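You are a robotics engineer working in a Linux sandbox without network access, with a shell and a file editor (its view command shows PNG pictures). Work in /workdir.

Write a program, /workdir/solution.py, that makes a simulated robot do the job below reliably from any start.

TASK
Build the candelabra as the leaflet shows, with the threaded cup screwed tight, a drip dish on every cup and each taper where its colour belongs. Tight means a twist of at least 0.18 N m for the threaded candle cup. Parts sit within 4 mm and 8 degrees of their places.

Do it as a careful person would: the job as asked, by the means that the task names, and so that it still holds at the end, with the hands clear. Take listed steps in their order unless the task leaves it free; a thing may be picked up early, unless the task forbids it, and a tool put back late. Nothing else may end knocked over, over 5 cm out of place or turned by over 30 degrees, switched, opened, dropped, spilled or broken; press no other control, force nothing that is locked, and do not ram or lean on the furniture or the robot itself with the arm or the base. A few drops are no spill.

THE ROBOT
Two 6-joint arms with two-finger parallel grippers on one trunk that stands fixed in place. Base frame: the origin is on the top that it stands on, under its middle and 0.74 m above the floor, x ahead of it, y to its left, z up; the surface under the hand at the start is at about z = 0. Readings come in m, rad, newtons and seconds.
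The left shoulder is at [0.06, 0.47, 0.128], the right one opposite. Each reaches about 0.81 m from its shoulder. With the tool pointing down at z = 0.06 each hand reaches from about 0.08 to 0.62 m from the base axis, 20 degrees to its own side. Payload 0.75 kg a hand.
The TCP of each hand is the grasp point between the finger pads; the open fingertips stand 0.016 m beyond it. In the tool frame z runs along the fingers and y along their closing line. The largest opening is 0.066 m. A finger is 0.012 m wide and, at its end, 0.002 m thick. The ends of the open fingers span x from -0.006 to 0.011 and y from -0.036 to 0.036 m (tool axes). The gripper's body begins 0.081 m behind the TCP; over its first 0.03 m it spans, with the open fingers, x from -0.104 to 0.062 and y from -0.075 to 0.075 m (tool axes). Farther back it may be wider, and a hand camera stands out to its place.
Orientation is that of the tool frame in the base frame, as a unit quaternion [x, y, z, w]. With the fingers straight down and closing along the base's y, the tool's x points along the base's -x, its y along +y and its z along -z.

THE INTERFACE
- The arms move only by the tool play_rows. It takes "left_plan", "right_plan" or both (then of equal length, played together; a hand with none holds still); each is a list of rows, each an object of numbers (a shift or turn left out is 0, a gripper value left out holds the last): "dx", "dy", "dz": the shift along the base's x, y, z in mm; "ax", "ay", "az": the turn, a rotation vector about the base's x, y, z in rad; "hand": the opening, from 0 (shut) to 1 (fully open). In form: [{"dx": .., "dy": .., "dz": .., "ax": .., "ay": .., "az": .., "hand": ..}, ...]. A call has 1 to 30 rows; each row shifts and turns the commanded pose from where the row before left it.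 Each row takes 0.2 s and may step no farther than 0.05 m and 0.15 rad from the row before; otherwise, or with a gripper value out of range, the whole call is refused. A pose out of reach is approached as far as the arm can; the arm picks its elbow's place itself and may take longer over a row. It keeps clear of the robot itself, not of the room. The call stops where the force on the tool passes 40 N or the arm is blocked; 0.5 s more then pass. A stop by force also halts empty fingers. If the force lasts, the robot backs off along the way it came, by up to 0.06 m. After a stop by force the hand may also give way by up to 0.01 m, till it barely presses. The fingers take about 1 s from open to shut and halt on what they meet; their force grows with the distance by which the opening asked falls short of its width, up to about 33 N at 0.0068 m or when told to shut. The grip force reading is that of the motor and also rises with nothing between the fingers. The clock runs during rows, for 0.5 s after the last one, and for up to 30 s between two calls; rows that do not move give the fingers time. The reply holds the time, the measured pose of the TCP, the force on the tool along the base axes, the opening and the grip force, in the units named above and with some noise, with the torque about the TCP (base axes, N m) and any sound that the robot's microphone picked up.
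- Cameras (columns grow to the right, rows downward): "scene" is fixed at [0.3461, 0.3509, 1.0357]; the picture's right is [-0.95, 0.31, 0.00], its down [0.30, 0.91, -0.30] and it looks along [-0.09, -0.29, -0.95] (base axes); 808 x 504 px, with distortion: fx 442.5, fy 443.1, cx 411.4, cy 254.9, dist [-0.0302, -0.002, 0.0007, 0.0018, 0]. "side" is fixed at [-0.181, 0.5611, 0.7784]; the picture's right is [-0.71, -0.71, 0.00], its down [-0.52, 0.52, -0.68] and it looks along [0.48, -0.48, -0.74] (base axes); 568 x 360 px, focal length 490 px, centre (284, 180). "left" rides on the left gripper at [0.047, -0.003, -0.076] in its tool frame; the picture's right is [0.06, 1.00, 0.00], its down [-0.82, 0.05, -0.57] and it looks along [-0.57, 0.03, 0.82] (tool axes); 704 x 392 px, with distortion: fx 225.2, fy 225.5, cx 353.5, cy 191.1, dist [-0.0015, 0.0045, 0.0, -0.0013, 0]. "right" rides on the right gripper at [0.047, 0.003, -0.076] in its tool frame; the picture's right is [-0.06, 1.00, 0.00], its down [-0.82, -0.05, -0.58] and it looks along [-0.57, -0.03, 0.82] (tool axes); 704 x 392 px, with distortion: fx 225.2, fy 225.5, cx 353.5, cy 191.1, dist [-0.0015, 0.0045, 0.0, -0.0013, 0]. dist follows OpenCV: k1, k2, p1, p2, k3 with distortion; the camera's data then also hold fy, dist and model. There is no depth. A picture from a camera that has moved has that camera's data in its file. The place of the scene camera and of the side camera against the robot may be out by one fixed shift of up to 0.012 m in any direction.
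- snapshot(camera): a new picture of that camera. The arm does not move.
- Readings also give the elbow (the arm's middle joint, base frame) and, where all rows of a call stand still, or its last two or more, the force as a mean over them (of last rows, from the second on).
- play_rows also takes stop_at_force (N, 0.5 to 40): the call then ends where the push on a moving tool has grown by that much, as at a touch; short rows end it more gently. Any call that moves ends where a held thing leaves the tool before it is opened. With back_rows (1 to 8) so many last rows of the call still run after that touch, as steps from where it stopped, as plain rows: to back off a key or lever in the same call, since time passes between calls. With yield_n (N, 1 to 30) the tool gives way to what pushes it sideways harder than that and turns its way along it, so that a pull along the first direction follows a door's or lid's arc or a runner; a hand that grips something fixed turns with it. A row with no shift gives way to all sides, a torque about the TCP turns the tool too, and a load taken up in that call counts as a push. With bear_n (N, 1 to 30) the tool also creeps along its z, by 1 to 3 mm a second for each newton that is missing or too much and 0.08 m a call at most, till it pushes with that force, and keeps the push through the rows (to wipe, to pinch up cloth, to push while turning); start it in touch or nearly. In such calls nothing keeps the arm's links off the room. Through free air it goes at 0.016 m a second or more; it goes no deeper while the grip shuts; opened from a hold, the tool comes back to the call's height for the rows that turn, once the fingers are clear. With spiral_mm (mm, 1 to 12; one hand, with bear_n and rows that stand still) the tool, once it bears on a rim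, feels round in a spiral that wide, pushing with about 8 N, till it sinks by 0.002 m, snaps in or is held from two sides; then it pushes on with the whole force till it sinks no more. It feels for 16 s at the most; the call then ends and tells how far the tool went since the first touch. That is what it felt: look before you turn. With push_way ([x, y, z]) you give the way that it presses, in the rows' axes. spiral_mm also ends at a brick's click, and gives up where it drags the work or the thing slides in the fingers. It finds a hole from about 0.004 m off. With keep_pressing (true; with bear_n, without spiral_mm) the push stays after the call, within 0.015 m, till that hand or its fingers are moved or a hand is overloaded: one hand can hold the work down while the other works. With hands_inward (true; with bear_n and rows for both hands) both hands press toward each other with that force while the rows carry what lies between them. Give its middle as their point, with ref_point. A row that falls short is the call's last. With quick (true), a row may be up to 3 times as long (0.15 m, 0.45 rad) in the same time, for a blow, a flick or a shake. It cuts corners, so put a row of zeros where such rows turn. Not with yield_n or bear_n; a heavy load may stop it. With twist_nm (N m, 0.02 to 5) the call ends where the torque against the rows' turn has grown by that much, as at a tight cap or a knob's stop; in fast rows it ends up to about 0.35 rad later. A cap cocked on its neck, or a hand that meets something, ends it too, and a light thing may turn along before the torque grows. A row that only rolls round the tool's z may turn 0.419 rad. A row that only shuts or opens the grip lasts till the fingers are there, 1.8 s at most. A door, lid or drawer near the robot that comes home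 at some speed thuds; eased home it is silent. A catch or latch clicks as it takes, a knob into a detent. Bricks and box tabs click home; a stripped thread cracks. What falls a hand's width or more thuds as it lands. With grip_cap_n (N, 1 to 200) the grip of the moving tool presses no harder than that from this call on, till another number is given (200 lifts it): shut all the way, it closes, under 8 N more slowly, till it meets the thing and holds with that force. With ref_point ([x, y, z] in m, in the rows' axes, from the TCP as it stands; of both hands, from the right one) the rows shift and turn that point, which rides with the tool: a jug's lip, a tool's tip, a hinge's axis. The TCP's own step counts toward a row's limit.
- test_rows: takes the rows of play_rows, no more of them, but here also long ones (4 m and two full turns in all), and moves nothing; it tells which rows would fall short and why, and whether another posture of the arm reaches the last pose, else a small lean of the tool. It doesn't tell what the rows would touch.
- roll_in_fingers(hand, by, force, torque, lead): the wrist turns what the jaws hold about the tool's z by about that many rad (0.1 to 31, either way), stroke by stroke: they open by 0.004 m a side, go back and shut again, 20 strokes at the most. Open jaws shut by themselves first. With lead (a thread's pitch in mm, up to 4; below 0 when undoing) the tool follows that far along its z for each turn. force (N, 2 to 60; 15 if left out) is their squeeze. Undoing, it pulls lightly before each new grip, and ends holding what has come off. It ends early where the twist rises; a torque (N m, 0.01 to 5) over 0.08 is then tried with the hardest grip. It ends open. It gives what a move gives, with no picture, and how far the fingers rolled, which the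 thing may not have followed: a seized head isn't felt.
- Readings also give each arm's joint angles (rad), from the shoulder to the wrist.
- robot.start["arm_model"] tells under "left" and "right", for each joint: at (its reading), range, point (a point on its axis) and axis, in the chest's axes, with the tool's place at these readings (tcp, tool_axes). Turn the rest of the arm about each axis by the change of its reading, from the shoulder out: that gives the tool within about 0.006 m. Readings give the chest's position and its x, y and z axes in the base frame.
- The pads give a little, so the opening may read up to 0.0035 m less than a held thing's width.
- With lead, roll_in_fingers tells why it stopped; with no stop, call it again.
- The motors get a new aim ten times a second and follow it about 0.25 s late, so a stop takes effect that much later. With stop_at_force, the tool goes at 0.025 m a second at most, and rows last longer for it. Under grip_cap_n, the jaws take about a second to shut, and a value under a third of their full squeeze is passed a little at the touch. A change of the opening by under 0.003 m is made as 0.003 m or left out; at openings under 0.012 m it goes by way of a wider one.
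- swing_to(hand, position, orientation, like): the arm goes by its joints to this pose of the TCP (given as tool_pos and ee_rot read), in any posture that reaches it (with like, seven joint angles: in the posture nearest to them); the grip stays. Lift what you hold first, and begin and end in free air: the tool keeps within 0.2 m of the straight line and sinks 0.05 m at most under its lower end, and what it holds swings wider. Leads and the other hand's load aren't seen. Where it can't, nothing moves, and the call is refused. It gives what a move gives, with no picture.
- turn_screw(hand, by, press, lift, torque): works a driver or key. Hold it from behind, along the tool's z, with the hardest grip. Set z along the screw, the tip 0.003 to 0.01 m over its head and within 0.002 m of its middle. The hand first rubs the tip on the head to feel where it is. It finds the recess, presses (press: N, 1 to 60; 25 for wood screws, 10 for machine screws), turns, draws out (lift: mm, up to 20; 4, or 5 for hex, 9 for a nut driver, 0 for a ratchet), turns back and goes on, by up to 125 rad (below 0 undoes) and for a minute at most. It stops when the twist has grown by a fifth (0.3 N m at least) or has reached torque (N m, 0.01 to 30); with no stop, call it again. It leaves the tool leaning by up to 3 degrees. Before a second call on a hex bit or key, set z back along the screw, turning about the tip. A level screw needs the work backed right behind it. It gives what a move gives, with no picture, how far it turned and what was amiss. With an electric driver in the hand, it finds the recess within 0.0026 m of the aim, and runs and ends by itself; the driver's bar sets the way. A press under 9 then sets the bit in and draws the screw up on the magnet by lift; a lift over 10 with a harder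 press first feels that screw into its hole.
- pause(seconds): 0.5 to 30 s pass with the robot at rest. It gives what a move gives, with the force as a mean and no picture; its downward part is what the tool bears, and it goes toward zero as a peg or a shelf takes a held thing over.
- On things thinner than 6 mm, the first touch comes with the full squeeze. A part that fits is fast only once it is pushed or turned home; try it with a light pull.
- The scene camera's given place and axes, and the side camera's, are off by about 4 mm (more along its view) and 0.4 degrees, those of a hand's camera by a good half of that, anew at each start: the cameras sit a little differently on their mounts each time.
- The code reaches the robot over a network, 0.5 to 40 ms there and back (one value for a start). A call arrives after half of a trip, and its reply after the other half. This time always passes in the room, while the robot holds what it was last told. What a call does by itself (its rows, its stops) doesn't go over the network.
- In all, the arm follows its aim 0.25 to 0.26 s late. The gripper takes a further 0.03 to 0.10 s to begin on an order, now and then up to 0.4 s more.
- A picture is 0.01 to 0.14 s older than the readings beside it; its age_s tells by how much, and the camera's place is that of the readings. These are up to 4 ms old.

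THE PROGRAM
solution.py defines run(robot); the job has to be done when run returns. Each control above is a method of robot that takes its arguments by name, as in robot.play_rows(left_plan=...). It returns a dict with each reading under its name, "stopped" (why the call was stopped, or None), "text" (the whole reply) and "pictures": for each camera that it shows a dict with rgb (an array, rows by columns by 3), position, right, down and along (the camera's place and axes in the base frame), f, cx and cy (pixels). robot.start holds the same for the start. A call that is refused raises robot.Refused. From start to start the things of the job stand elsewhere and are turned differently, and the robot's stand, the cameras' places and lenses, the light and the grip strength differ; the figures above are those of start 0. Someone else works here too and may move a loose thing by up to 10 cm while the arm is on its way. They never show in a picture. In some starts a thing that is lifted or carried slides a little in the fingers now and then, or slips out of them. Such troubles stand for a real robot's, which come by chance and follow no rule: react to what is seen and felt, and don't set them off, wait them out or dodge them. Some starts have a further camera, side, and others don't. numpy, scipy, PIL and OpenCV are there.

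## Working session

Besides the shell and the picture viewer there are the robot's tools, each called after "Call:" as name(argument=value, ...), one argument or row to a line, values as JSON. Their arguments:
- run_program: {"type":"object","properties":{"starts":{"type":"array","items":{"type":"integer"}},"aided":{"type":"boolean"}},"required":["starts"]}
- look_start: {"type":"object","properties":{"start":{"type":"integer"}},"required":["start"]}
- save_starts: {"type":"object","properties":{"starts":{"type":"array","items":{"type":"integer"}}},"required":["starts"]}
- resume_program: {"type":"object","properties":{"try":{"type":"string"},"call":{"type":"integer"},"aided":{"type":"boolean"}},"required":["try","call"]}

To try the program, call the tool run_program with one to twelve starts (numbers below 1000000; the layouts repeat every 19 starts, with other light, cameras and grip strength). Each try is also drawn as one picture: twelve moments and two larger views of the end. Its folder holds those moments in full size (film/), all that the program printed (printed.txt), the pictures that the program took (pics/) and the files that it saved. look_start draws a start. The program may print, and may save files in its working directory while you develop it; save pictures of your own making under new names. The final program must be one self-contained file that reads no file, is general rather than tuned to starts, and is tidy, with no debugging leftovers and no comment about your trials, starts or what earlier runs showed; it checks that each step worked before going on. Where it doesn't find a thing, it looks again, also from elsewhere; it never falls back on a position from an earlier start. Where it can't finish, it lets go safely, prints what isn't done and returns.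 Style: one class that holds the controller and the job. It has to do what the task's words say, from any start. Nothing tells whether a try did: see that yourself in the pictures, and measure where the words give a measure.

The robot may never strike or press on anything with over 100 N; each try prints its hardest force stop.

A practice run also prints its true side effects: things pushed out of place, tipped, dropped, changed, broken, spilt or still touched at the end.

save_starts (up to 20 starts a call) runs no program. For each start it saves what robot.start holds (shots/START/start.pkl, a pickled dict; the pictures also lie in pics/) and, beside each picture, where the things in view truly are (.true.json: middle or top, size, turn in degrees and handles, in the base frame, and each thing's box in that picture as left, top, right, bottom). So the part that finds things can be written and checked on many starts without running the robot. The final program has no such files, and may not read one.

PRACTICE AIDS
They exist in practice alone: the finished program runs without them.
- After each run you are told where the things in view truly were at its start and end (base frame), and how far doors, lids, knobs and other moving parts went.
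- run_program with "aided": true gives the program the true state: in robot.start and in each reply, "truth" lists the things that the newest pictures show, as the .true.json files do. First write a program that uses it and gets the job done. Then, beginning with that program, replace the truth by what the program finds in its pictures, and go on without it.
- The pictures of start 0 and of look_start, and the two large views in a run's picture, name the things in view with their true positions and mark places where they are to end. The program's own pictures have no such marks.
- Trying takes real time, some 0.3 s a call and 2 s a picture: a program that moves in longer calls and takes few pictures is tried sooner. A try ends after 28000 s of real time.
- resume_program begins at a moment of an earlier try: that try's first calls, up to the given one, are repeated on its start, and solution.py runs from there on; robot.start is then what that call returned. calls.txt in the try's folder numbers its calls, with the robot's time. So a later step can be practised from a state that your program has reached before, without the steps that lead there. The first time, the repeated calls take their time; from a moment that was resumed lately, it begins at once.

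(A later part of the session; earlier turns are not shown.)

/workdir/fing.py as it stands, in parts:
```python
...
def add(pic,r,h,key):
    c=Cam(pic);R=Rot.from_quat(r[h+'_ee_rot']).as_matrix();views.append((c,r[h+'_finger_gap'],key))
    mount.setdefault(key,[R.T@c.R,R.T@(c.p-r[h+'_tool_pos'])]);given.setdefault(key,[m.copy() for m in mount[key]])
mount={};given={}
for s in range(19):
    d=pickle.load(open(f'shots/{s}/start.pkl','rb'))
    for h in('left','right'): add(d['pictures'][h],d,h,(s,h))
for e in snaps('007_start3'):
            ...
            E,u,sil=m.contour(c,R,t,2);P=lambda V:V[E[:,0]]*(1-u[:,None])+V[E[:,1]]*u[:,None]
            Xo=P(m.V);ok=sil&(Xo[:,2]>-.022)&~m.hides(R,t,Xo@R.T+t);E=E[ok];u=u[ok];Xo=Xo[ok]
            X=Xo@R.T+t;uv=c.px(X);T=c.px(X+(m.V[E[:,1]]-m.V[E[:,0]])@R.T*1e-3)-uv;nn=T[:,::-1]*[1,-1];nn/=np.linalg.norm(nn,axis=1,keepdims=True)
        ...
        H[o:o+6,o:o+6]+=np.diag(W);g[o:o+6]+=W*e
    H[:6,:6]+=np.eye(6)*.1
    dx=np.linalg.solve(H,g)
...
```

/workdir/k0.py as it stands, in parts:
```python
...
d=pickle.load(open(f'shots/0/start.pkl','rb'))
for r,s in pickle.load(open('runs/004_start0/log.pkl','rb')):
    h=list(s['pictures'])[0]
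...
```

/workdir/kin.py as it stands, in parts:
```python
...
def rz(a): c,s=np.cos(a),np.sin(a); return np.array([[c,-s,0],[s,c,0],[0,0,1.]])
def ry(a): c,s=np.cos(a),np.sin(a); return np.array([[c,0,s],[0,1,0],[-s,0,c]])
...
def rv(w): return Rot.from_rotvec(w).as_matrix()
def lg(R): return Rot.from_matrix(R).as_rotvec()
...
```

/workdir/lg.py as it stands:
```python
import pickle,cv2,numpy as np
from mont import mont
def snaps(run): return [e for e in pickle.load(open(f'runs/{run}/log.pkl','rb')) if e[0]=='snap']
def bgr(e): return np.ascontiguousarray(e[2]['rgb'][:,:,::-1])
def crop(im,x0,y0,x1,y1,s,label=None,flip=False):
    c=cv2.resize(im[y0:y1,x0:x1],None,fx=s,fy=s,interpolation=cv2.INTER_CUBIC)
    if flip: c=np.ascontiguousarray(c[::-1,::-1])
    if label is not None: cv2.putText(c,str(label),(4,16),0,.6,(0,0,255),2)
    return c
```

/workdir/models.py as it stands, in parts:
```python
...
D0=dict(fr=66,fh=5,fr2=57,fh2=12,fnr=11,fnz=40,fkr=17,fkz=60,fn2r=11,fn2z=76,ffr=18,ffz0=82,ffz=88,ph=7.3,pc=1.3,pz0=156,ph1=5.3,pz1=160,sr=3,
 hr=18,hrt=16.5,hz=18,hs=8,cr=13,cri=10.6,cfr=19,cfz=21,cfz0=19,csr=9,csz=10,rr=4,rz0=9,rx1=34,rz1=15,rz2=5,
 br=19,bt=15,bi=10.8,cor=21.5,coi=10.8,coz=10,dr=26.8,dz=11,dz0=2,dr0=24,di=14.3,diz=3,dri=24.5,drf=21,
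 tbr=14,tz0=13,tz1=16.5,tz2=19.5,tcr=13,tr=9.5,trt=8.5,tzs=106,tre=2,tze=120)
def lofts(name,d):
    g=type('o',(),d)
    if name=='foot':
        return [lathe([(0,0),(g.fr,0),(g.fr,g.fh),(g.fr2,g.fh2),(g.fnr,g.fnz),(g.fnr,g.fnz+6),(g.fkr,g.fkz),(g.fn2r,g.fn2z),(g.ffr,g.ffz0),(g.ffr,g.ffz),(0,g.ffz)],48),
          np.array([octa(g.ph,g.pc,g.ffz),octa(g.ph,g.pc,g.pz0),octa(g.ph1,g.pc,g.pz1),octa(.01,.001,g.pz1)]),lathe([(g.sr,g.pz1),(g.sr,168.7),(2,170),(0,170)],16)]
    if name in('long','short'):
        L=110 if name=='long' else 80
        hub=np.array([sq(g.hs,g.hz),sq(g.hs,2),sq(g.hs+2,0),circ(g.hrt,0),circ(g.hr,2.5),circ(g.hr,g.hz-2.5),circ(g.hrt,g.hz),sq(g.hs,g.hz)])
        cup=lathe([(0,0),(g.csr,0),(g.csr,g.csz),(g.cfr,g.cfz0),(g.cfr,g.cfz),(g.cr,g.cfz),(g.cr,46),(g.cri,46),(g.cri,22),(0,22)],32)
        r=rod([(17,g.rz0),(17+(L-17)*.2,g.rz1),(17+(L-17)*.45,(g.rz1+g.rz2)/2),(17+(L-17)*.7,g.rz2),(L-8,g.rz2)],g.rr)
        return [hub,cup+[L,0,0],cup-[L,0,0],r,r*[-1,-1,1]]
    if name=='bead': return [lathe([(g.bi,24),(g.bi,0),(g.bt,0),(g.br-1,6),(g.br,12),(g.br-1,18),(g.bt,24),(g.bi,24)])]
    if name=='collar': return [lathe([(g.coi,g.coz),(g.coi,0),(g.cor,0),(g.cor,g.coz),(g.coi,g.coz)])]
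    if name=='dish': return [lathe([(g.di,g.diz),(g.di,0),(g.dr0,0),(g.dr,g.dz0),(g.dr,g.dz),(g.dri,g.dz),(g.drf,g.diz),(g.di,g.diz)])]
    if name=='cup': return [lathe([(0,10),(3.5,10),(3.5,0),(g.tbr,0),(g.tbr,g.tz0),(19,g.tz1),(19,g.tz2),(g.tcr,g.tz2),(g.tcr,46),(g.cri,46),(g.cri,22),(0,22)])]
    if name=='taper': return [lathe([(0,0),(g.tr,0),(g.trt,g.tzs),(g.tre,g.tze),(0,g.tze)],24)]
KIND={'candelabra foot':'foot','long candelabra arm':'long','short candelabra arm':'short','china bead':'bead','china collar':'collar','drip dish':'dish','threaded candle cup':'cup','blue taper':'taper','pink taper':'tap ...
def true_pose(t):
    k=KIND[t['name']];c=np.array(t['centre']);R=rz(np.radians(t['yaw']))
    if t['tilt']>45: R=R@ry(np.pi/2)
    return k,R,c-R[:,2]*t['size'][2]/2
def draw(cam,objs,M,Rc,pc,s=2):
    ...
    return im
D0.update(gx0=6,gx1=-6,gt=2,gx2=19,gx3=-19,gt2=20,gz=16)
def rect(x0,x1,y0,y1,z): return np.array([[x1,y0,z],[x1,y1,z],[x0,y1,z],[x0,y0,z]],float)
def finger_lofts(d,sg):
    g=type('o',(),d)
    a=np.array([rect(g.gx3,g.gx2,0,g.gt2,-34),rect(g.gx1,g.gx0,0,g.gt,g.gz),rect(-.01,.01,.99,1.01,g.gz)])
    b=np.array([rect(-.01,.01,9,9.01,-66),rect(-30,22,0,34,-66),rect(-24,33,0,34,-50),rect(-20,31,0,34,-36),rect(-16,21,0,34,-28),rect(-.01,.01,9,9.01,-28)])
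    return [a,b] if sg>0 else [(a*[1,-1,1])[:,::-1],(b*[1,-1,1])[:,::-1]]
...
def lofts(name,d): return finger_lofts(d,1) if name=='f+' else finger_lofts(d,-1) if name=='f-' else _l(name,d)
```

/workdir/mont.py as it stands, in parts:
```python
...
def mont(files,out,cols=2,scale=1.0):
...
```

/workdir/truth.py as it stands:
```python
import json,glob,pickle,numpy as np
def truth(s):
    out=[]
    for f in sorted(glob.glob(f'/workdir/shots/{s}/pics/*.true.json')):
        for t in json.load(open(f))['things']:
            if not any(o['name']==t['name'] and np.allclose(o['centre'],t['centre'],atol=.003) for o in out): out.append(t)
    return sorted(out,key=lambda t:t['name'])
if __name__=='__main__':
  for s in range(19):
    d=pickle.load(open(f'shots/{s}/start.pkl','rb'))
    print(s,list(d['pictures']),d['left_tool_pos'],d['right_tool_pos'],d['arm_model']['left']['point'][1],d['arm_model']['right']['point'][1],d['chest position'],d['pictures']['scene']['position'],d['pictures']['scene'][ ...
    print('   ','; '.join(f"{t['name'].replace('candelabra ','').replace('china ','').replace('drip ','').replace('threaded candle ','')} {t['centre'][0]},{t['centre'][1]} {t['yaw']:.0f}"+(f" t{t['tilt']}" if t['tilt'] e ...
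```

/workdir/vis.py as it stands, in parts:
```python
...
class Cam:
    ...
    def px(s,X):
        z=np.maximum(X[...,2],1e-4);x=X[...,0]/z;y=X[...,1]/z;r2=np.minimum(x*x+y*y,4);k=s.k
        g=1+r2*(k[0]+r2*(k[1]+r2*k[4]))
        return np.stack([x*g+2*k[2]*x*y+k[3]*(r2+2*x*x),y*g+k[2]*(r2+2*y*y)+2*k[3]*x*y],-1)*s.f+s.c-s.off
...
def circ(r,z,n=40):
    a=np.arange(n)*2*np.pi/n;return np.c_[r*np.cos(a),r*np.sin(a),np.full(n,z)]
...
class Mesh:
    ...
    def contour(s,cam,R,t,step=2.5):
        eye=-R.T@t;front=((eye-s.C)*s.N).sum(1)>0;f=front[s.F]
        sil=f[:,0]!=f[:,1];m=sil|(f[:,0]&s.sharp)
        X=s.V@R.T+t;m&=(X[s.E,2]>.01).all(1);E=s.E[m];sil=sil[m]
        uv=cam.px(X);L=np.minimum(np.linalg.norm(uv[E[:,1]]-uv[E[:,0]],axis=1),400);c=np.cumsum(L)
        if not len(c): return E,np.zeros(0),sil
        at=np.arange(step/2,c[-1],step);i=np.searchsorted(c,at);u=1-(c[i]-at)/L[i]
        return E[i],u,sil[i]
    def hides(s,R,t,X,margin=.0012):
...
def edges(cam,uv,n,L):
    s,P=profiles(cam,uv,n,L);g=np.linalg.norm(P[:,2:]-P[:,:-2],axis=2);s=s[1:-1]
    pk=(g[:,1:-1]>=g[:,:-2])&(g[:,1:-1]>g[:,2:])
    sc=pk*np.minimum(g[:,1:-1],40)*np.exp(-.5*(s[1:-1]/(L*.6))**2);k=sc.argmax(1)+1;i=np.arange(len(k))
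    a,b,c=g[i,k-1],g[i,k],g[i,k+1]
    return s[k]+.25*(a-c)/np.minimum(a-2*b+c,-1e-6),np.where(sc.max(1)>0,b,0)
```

View /workdir/v/a.png

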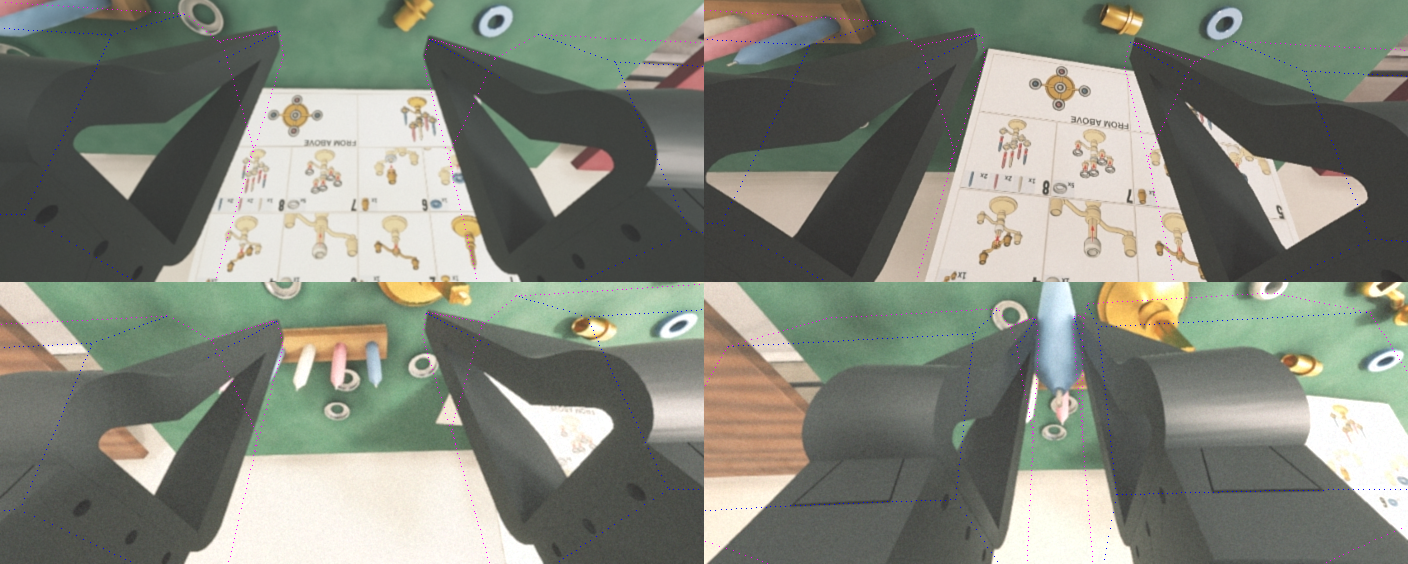

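```bash
cd /workdir && python3 - <<'E'
s=open('models.py').read()
s=s.replace("rect(-30,22,0,34,-66),rect(-24,33,0,34,-50),rect(-20,31,0,34,-36),rect(-16,21,0,34,-28),rect(-.01,.01,9,9.01,-28)","rect(-24,28,0,34,-66),rect(-22,28,0,34,-52),rect(-20,24,0,34,-45),rect(-18,16,0,34,-41),rect(-.01,.01,9,9.01,-41)")
s=s.replace("gx0=6,gx1=-6,gt=2,gx2=19,gx3=-19,gt2=20","gx0=6,gx1=-5,gt=2,gx2=19,gx3=-17,gt2=16")
s=s.replace("a=np.array([rect(g.gx3,g.gx2,0,g.gt2,-34),","a=np.array([rect(g.gx3+(g.gx3-g.gx1)*.2,g.gx2+(g.gx2-g.gx0)*.2,0,g.gt2+(g.gt2-g.gt)*.2,-44),")
open('models.py','w').write(s)
s=open('fing.py').read()
s=s.replace("Xo[:,2]>-.022","Xo[:,2]>(.002 if it<2 else -.01 if it<4 else -.022)")
s=s.replace("H[:6,:6]+=np.eye(6)*.1","H[:6,:6]+=np.eye(6)*(1e5 if it<3 else 1)")
open('fing.py','w').write(s)
E
python3 fing.py "[12,12,12,12,12,12,8,8,5,4,3,2,2]" 16
```

```text
0 4.390950404107571 [6.0, -5.0, 2.0, 19.0, -17.0, 16.0]
1 2.0578360743820667 [5.99, -4.99, 2.0, 19.0, -17.0, 16.0]
2 1.1594276130199432 [5.97, -4.97, 1.99, 18.98, -16.99, 16.0]
3 0.830222561955452 [6.88, -3.18, 1.87, 18.12, -13.24, 20.33]
4 0.3866322487592697 [7.49, -2.5, 1.73, 17.91, -11.54, 22.67]
5 0.2201702520251274 [7.78, -2.21, 1.74, 17.88, -10.69, 23.64]
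6 0.1541997417807579 [7.92, -2.05, 1.79, 18.02, -10.39, 23.56]
7 0.1258855015039444 [8.01, -1.96, 1.79, 18.12, -10.28, 23.5]
8 0.11766551807522774 [8.07, -1.89, 1.79, 18.17, -10.25, 23.48]
9 0.11574582010507584 [8.1, -1.85, 1.78, 18.2, -10.24, 23.5]
10 0.11125580221414566 [8.11, -1.83, 1.77, 18.22, -10.23, 23.47]
11 0.10847843438386917 [8.13, -1.81, 1.75, 18.23, -10.23, 23.49]
12 0.10724020376801491 [8.15, -1.8, 1.74, 18.25, -10.22, 23.48]
(0, 'left') [ 0.14  1.37 -0.11] [ 0.21  0.03 -0.09] [ 46.50  -2.17 -76.65]
(0, 'right') [ 0.63 -0.32  0.38] [-0.08  0.14  0.04] [ 48.00   2.00 -76.69]
(1, 'left') [-2.03 -0.46  0.09] [0.06 0.08 0.14] [ 45.73  -2.59 -76.24]
(1, 'right') [-0.06 -2.07  1.71] [-0.06  0.12  0.07] [ 46.61   1.42 -75.34]
(2, 'left') [ 0.35  0.41 -1.23] [0.01 0.12 0.13] [ 48.00  -2.47 -77.37]
(2, 'right') [ 0.29 -0.02  0.16] [-0.23 -0.07 -0.04] [ 47.20   3.20 -76.70]
(3, 'left') [-2.81  0.87  5.18] [0.03 0.09 0.12] [ 44.95  -1.31 -71.16]
(3, 'right') [ 0.99 -1.06 -0.66] [-0.08  0.26 -0.01] [ 47.54   2.71 -77.74]
(4, 'left') [ 0.53 -1.61 -2.93] [0.08 0.01 0.06] [ 47.24  -3.35 -78.97]
(4, 'right') [ 3.17 -0.63 -0.34] [-0.04  0.09  0.02] [ 49.81   1.72 -77.27]
(5, 'left') [ 1.86 -1.87 -3.37] [ 0.18 -0.08  0.13] [ 48.02  -4.30 -80.13]
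(5, 'right') [ 1.49 -0.67 -7.74] [ 0.23  0.05 -0.74] [ 48.21   1.25 -84.80]
(6, 'left') [-0.67  0.84  1.55] [ 0.07 -0.22 -0.09] [ 45.88  -2.24 -74.82]
(6, 'right') [ 1.14  0.09 -7.64] [-0.07 -0.10 -0.30] [ 48.60   2.33 -84.37]
(7, 'left') [-1.02  0.55  2.78] [-0.08 -0.16  0.25] [ 45.34  -2.29 -73.66]
(7, 'right') [-1.85 -1.54  1.89] [-0.02 -0.08 -0.04] [ 45.00   0.78 -74.97]
```

View /workdir/v/a.png

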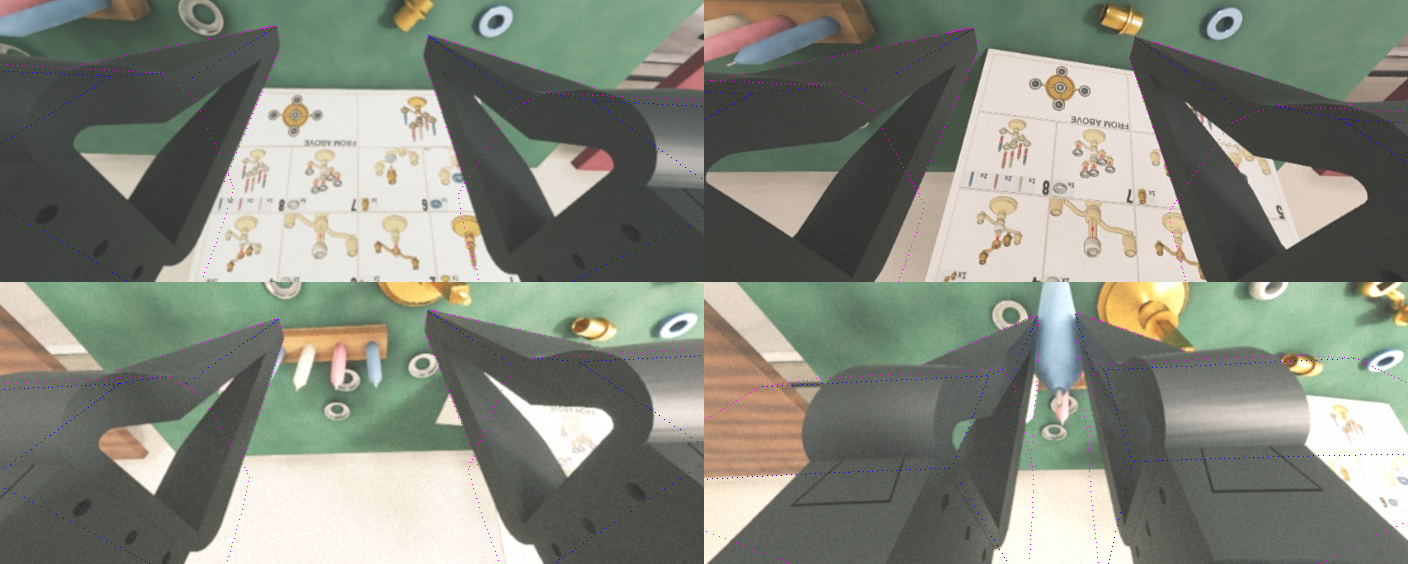

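```bash
cd /workdir
sed -i 's/gx0=6,gx1=-5,gt=2,gx2=19,gx3=-17,gt2=16/gx0=8.15,gx1=-1.8,gt=1.75,gx2=18.25,gx3=-10.2,gt2=23.5/; s/rect(-24,28,0,34,-66),rect(-22,28,0,34,-52),rect(-20,24,0,34,-45),rect(-18,16,0,34,-41)/rect(-16,28,0,34,-66),rect(-14,28,0,34,-52),rect(-12,25,0,34,-45),rect(-11,17,0,34,-40)/' models.py && cat > ba.py <<'E'
from models import *
from lg import *
from truth import truth
import json,sys,os
np.set_printoptions(precision=2,suppress=True,linewidth=170,floatmode='fixed')
D=dict(D0)
if os.path.exists('dims.json'): D.update(json.load(open('dims.json')))
M={k:Mesh(lofts(k,D)) for k in list(set(KIND.values()))+['f+','f-']}
def sample(c,objs,Rc,pc,occ,M,step=2.5,maxd=.5):
    rel=[(M[k],Rc.T@R,Rc.T@(t-pc)) for k,R,t in objs];out=[]
    for i,(m,R,t) in enumerate(rel):
        if t[2]<-.1 or np.linalg.norm(t)>maxd: continue
        E,u,sil=m.contour(c,R,t,step);Xo=m.V[E[:,0]]*(1-u[:,None])+m.V[E[:,1]]*u[:,None];X=Xo@R.T+t;uv=c.px(X)
        ok=(uv>4).all(1)&(uv<[c.W-5,c.H-5]).all(1)
        if ok.sum()<8: continue
        for m2,R2,t2 in rel+occ: ok[ok]=~m2.hides(R2,t2,X[ok])
        if ok.sum()<8: continue
        E,u,sil,Xo,X,uv=E[ok],u[ok],sil[ok],Xo[ok],X[ok],uv[ok]
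        T=c.px(X+(m.V[E[:,1]]-m.V[E[:,0]])@R.T*1e-3)-uv;nn=T[:,::-1]*[1,-1];nn/=np.linalg.norm(nn,axis=1,keepdims=True)+1e-12
        out.append((i,E,u,sil,Xo,X,uv,nn))
    return out
def grad(c,X,uv,nn): return np.stack([((c.px(X+e*1e-5)-uv)*nn).sum(1)*1e5 for e in np.eye(3)],1)
def fitmount(c,Rm,pm,gap):
    R0,p0=Rm,pm
    for it,L in enumerate([12,12,12,12,10,8,5,3,2,2]):
        W=np.r_[[1/.004**2]*3,[1/.003**2]*3];H=np.diag(W);g=W*np.r_[p0-pm,lg(R0@Rm.T)]
        fo=[('f+',np.eye(3),np.array([0,gap/2,0])),('f-',np.eye(3),np.array([0,-gap/2,0]))]
        for i,E,u,sil,Xo,X,uv,nn in sample(c,fo,Rm,pm,[],M,2):
            r,st=edges(c,uv,nn,L);w=sil*(Xo[:,2]>(.002 if it<2 else -.01 if it<4 else -.022))*(st>6)/(1+(r/(L*.25))**2)**2*2
            G=grad(c,X,uv,nn);J=np.c_[-G@Rm.T,-np.cross(X@Rm.T,G@Rm.T)];H+=J.T@(J*w[:,None]);g+=J.T@(w*r)
        dx=np.linalg.solve(H,g);Rm,pm=rv(dx[3:])@Rm,pm+dx[:3]
    return Rm,pm
def coarse(v):
    c=v['c'];S=sample(c,v['objs'],v['R'],v['p'],v['occ'],M,5)
    if not S: return
    X=np.vstack([s[5][s[3]] for s in S]);nn=np.vstack([s[7][s[3]] for s in S])
    im=cv2.GaussianBlur(c.img,(0,0),1.3);gx=cv2.Sobel(im,-1,1,0)/8;gy=cv2.Sobel(im,-1,0,1)/8
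    best=(0,np.zeros(3))
    for span,n in((.08,17),(.012,7)):
        g=np.linspace(-span,span,n);W=np.array(np.meshgrid(g,g,g[::2])).reshape(3,-1).T+best[1]
        uv=np.round(c.px(np.einsum('wij,pj->wpi',rv(W),X))).astype(int);x=uv[...,0].clip(0,c.W-1);y=uv[...,1].clip(0,c.H-1)
        sc=np.minimum(np.linalg.norm(gx[y,x]*nn[:,:1]+gy[y,x]*nn[:,1:],axis=2),12).mean(1)-np.linalg.norm(W,axis=1)*5
        best=(sc.max(),W[sc.argmax()])
    v['R']=v['R']@rv(best[1]).T
if __name__=='__main__':
  if not os.path.exists('ba.pkl'):
    views=[];worlds={}
    for run,s in(('005_start2',2),('005_start3',3),('004_start0',0)):
        d=pickle.load(open(f'shots/{s}/start.pkl','rb'));T=truth(s)
        if s==0:
            for t in T:
                if 'foot' in t['name']: t['centre']=[.176,.086,.085];t['yaw']=177
            S=[(0,list(p['pictures'])[0],list(p['pictures'].values())[0],0,r) for r,p in pickle.load(open(f'runs/{run}/log.pkl','rb'))][2:]
        else: S=snaps(run)
        objs=[list(true_pose(t)) for t in T];worlds[s]=(objs,[list(o) for o in objs]);mount={}
        for h in('left','right'):
            c=Cam(d['pictures'][h]);R=Rot.from_quat(d[h+'_ee_rot']).as_matrix();g=(R.T@c.R,R.T@(c.p-d[h+'_tool_pos']));mount[h]=(g,fitmount(c,*g,.066))
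        for e in S:
            h=e[1]
            if h=='scene': continue
            c=Cam(e[2]);r=e[4];Rm,pm=mount[h][1];Rt=c.R@mount[h][0][0].T;pt=np.array(r[h+'_tool_pos']);gap=r[h+'_finger_gap']
            v=dict(s=s,h=h,c=c,r=r,Rt=Rt,pt=pt,mount=(Rm,pm),R=Rt@Rm,p=pt+Rt@pm,objs=objs,occ=[(M[k],Rm.T,Rm.T@(np.array([0,sg*gap/2,0])-pm)) for k,sg in(('f+',1),('f-',-1))])
            v['R0'],v['p0']=v['R'],v['p'];coarse(v);views.append(v)
  else: views,worlds=pickle.load(open('ba.pkl','rb'))
  names=[n for n in D if n[0]!='g' and n not in('tze',)]
  for it,(L,free) in enumerate(eval(sys.argv[1])):
    M.update({k:Mesh(lofts(k,D)) for k in set(KIND.values())})
    dV={k:np.array([np.vstack([l.reshape(-1,3) for l in lofts(k,{**D,n:D[n]+1})])/1000-M[k].V for n in names]) for k in set(KIND.values())}
    nd=len(names);oo={s:nd+48*i for i,s in enumerate(worlds)};n=nd+48*len(worlds)+6*len(views);H=np.zeros((n,n));g=np.zeros(n);res=[]
    for j,v in enumerate(views):
        c=v['c'];o=n-6*len(views)+6*j;v['n']=0
        for i,E,u,sil,Xo,X,uv,nn in sample(c,v['objs'],v['R'],v['p'],v['occ'],M):
            k,R,t=v['objs'][i];r,st=edges(c,uv,nn,L);w=(st>6)/(1+(r/(L*.3))**2)**2*1.0
            G=grad(c,X,uv,nn)@v['R'].T;Xw=X@v['R'].T
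            Jd=np.einsum('dpi,pi->pd',dV[k][:,E[:,0]]*(1-u[:,None])+dV[k][:,E[:,1]]*u[:,None],G@R)
            J=np.c_[Jd,G[:,:2],np.cross(Xo@R.T,G)[:,2]*(k in('foot','long','short','cup')),-G,-np.cross(Xw,G)];ix=np.r_[:nd,oo[v['s']]+3*i+np.arange(3),o+np.arange(6)]
            H[np.ix_(ix,ix)]+=J.T@(J*w[:,None]);g[ix]+=J.T@(w*r);res+=list(r[st>6]);v['n']+=w.sum()
        v['H']=H[o:o+6,o:o+6].copy()
        W=np.r_[[1/.008**2]*3,[1/.04**2]*3];H[o:o+6,o:o+6]+=np.diag(W);g[o:o+6]+=W*np.r_[v['p0']-v['p'],lg(v['R0']@v['R'].T)]
    for s,(objs,tr) in worlds.items():
        for i in range(16):
            o=oo[s]+3*i;W=np.array([1/.0003**2]*2+[1/.005**2]);H[o:o+3,o:o+3]+=np.diag(W);g[o:o+3]+=W*np.r_[(tr[i][2]-objs[i][2])[:2],lg(tr[i][1]@objs[i][1].T)[2]]
    H[:nd,:nd]+=np.eye(nd)*(2 if free else 1e8)
    dx=np.linalg.solve(H,g)
    for i,nm in enumerate(names): D[nm]=round(float(D[nm]+dx[i]),3)
    for s,(objs,tr) in worlds.items():
        for i in range(16): o=oo[s]+3*i;objs[i][1]=rz(dx[o+2])@objs[i][1];objs[i][2]=objs[i][2]+[dx[o],dx[o+1],0]
    for j,v in enumerate(views): o=n-6*len(views)+6*j;v['p']=v['p']+dx[o:o+3];v['R']=rv(dx[o+3:o+6])@v['R']
    print(it,np.median(np.abs(res)).round(3),len(res))
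  print({k:round(D[k],1) for k in names})
  pickle.dump((views,worlds),open('ba.pkl','wb'));json.dump(D,open('dims.json','w'))
E
time python3 ba.py "[(6,0),(6,0),(4,0),(4,0),(4,1),(4,1),(3,1),(3,1),(3,1)]" && python3 -c "
from ba import *
views,worlds=pickle.load(open('ba.pkl','rb'))
V=[v for v in views if v['s']==3]
mont([draw(v['c'],v['objs'],M,v['R'],v['p'],3)[:780,750:1500] for v in (V[-3],V[-7])],'v/a.png',2)
V=[v for v in views if v['s']==0]
mont([draw(v['c'],v['objs'],M,v['R'],v['p'],3)[y:y+420,x:x+750] for v,x,y in ((V[5],900,200),(V[8],0,50),(V[11],600,150),(V[15],300,0))],'v/b.png',2)
"
```

```text
0 1.305 111449
1 1.172 111978
2 0.949 109228
3 0.913 109794
4 0.888 109924
5 0.793 109064
6 0.655 107420
7 0.607 106798
8 0.576 107016
{'fr': 66.3, 'fh': 5.6, 'fr2': 56.9, 'fh2': 11.9, 'fnr': 11.4, 'fnz': 40.1, 'fkr': 17.9, 'fkz': 59.2, 'fn2r': 10.3, 'fn2z': 75.4, 'ffr': 19.0, 'ffz0': 82.5, 'ffz': 87.5, 'ph': 7.4, 'pc': 0.4, 'pz0': 154.5, 'ph1': 5.1, 'pz1': 159.7, 'sr': 3.2, 'hr': 17.0, 'hrt': 17.3, 'hz': 17.8, 'hs': 8.3, 'cr': 13.4, 'cri': 10.6, 'cfr': 19.2, 'cfz': 19.7, 'cfz0': 19.7, 'csr': 8.6, 'csz': 11.1, 'rr': 4.0, 'rz0': 10.9, 'rx1': 34.0, 'rz1': 17.2, 'rz2': 7.0, 'br': 20.5, 'bt': 16.5, 'bi': 10.6, 'cor': 21.9, 'coi': 10.8, 'coz': 8.4, 'dr': 27.3, 'dz': 9.8, 'dz0': 8.0, 'dr0': 25.7, 'di': 14.6, 'diz': 2.1, 'dri': 25.0, 'drf': 22.0, 'tbr': 13.5, 'tz0': 12.7, 'tz1': 16.9, 'tz2': 19.9, 'tcr': 13.4, 'tr': 10.7, 'trt': 9.2, 'tzs': 105.4, 'tre': 1.5}
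real	0m56.590s
user	1m26.429s
sys	0m2.559s
```

View /workdir/v/a.png

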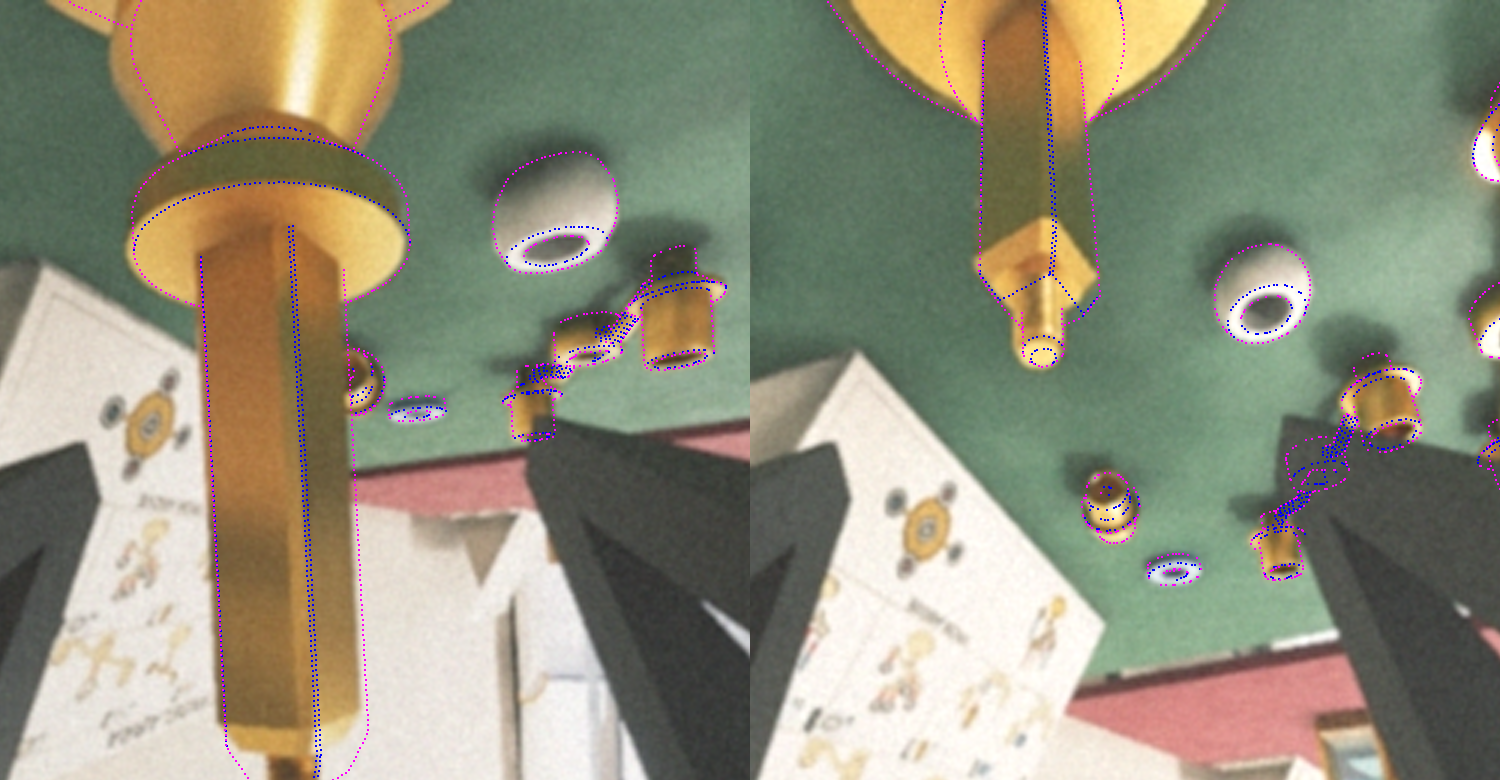

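View /workdir/v/b.png

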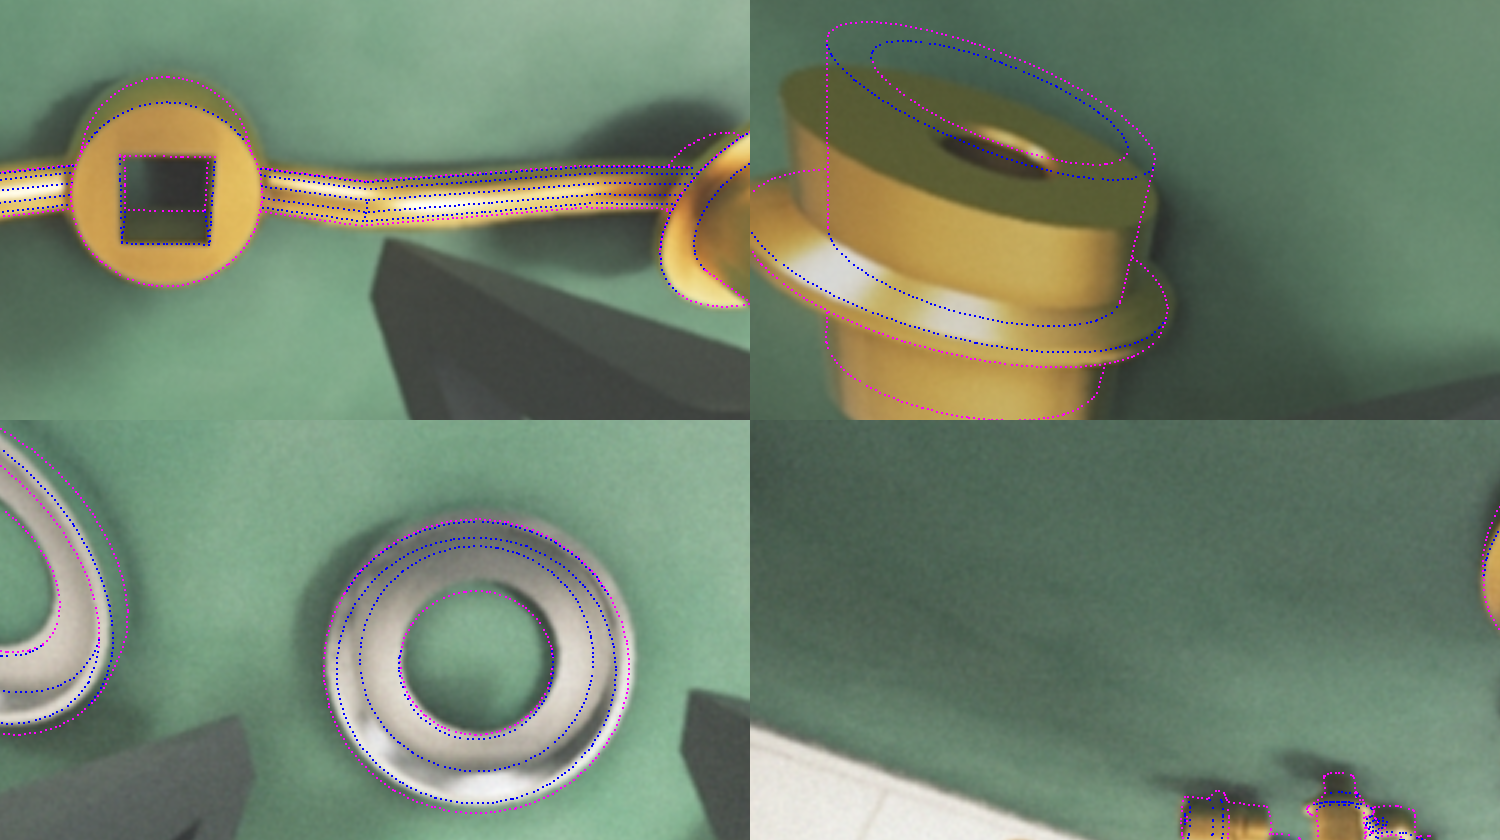

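```bash
cd /workdir && python3 - <<'E'
s=open('models.py').read()
s=s.replace("R=R@ry(np.pi/2)","R=R@ry(-np.pi/2)")
s=s.replace("(g.fnr,g.fnz+6),(g.fkr,g.fkz),(g.fn2r,g.fn2z),","(g.fnr,g.fnz2),(g.fkr,g.fkz),(g.fn2r,g.fn2z),(g.fn2r,g.fn2z+3),")
s=s.replace("circ(g.hr,2.5),circ(g.hr,g.hz-2.5)","circ(g.hr,4),circ(g.hr,g.hz-4)")
s=s.replace("(g.cfr,g.cfz0),(g.cfr,g.cfz)","(g.cfr,g.cfz-1.5),(g.cfr,g.cfz)")
s=s.replace("(17+(L-17)*.2,g.rz1),(17+(L-17)*.45,(g.rz1+g.rz2)/2),(17+(L-17)*.7,g.rz2),(L-8,g.rz2)],g.rr)","(17+(L-17)*.12,g.rza),(17+(L-17)*.25,g.rz1),(17+(L-17)*.4,g.rzb),(17+(L-17)*.55,g.rzc),(17+(L-17)*.7,g.rz2),(L-8,g.rzd)],g.rr,16)")
s=s.replace("(g.br-1,6),(g.br,12),(g.br-1,18)","(g.br1,6),(g.br,12),(g.br1,18)")
s=s.replace("(g.dr0,0),(g.dr,g.dz0),(g.dr,g.dz),(g.dri,g.dz),(g.drf,g.diz),(g.di,g.diz)","(g.dr0,0),(g.dr,g.dz0),(g.dr,g.dz),(g.dri,g.dz),(g.drf,g.dzf),(g.di,g.diz)")
s=s.replace("(3.5,10),(3.5,0),(g.tbr,0)","(3.5,10),(3.5,1.5),(g.thr,0),(g.tbr,0)")
s=s.replace("KIND={","D0.update(fnz2=48,rza=15,rzb=14,rzc=9,rzd=6,br1=19,dzf=3,thr=5)\nKIND={")
open('models.py','w').write(s)
import json
D=json.load(open('dims.json'))
D.update(fkr=20,fkz=60,fn2r=12,pc=1.3,ph=7.2,hr=18,hrt=17,br=19.5,bt=15.5,coz=10,dz=11,dz0=2,dr=27,dr0=24.5,tbr=14.5,tr=10,trt=9,cfz=20,ffr=19.3)
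json.dump(D,open('dims.json','w'))
s=open('ba.py').read()
s=s.replace("maxd=.5","maxd=.42")
s=s.replace("w=(st>6)/(1+(r/(L*.3))**2)**2*1.0","w=np.clip((st-5)/15,0,1)/(1+(r/(L*.3))**2)**2*1.0")
s=s.replace("np.eye(nd)*(2 if free else 1e8)","np.eye(nd)*(.5 if free else 1e8)")
s=s.replace("res+=list(r[st>6])","res+=list(r[st>15])")
open('ba.py','w').write(s)
E
rm ba.pkl; time python3 ba.py "[(8,0),(8,0),(6,0),(6,0),(4,0),(4,0),(5,1),(5,1),(4,1),(4,1),(4,1),(3,1),(3,1),(3,1),(2,1),(2,1)]" | tail -3 && cat > sh1.py <<'E'
from ba import *
views,worlds=pickle.load(open('ba.pkl','rb'))
V=[v for v in views if v['s']==3];L=[draw(v['c'],v['objs'],M,v['R'],v['p'],3)[y:y+420,x:x+500] for v,x,y in ((V[-3],800,0),(V[-3],800,440),(V[-9],800,0))]
V=[v for v in views if v['s']==0]
L+=[draw(v['c'],v['objs'],M,v['R'],v['p'],3)[y:y+420,x:x+500] for v,x,y in ((V[5],900,200),(V[5],1500,200),(V[8],0,100),(V[11],830,180),(V[8],830,180),(V[12],830,180))]
mont(L,'v/b.png',3)
E
python3 sh1.py
```

```text
14 0.262 69375
15 0.257 69204
{'fr': 66.3, 'fh': 6.8, 'fr2': 56.4, 'fh2': 10.9, 'fnr': 11.1, 'fnz': 39.9, 'fkr': 20.0, 'fkz': 62.6, 'fn2r': 12.4, 'fn2z': 75.3, 'ffr': 19.1, 'ffz0': 82.9, 'ffz': 87.8, 'ph': 7.9, 'pc': 1.5, 'pz0': 151.9, 'ph1': 4.5, 'pz1': 159.7, 'sr': 3.6, 'hr': 15.7, 'hrt': 17.2, 'hz': 18.2, 'hs': 8.2, 'cr': 13.5, 'cri': 10.6, 'cfr': 19.1, 'cfz': 20.2, 'cfz0': 19.7, 'csr': 8.1, 'csz': 11.3, 'rr': 3.7, 'rz0': 12.1, 'rx1': 34.0, 'rz1': 19.5, 'rz2': 9.8, 'br': 20.3, 'bt': 16.5, 'bi': 10.6, 'cor': 21.9, 'coi': 10.8, 'coz': 9.5, 'dr': 27.4, 'dz': 9.3, 'dz0': 9.3, 'dr0': 22.0, 'di': 14.7, 'diz': 2.2, 'dri': 27.4, 'drf': 24.5, 'tbr': 14.9, 'tz0': 13.1, 'tz1': 17.1, 'tz2': 20.2, 'tcr': 13.6, 'tr': 10.9, 'trt': 9.1, 'tzs': 106.1, 'tre': 1.6, 'fnz2': 43.0, 'rza': 15.9, 'rzb': 17.3, 'rzc': 13.1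, 'rzd': 7.0, 'br1': 19.7, 'dzf': 1.5, 'thr': 5.4}
real	1m0.947s
user	1m43.228s
sys	0m2.219s
```

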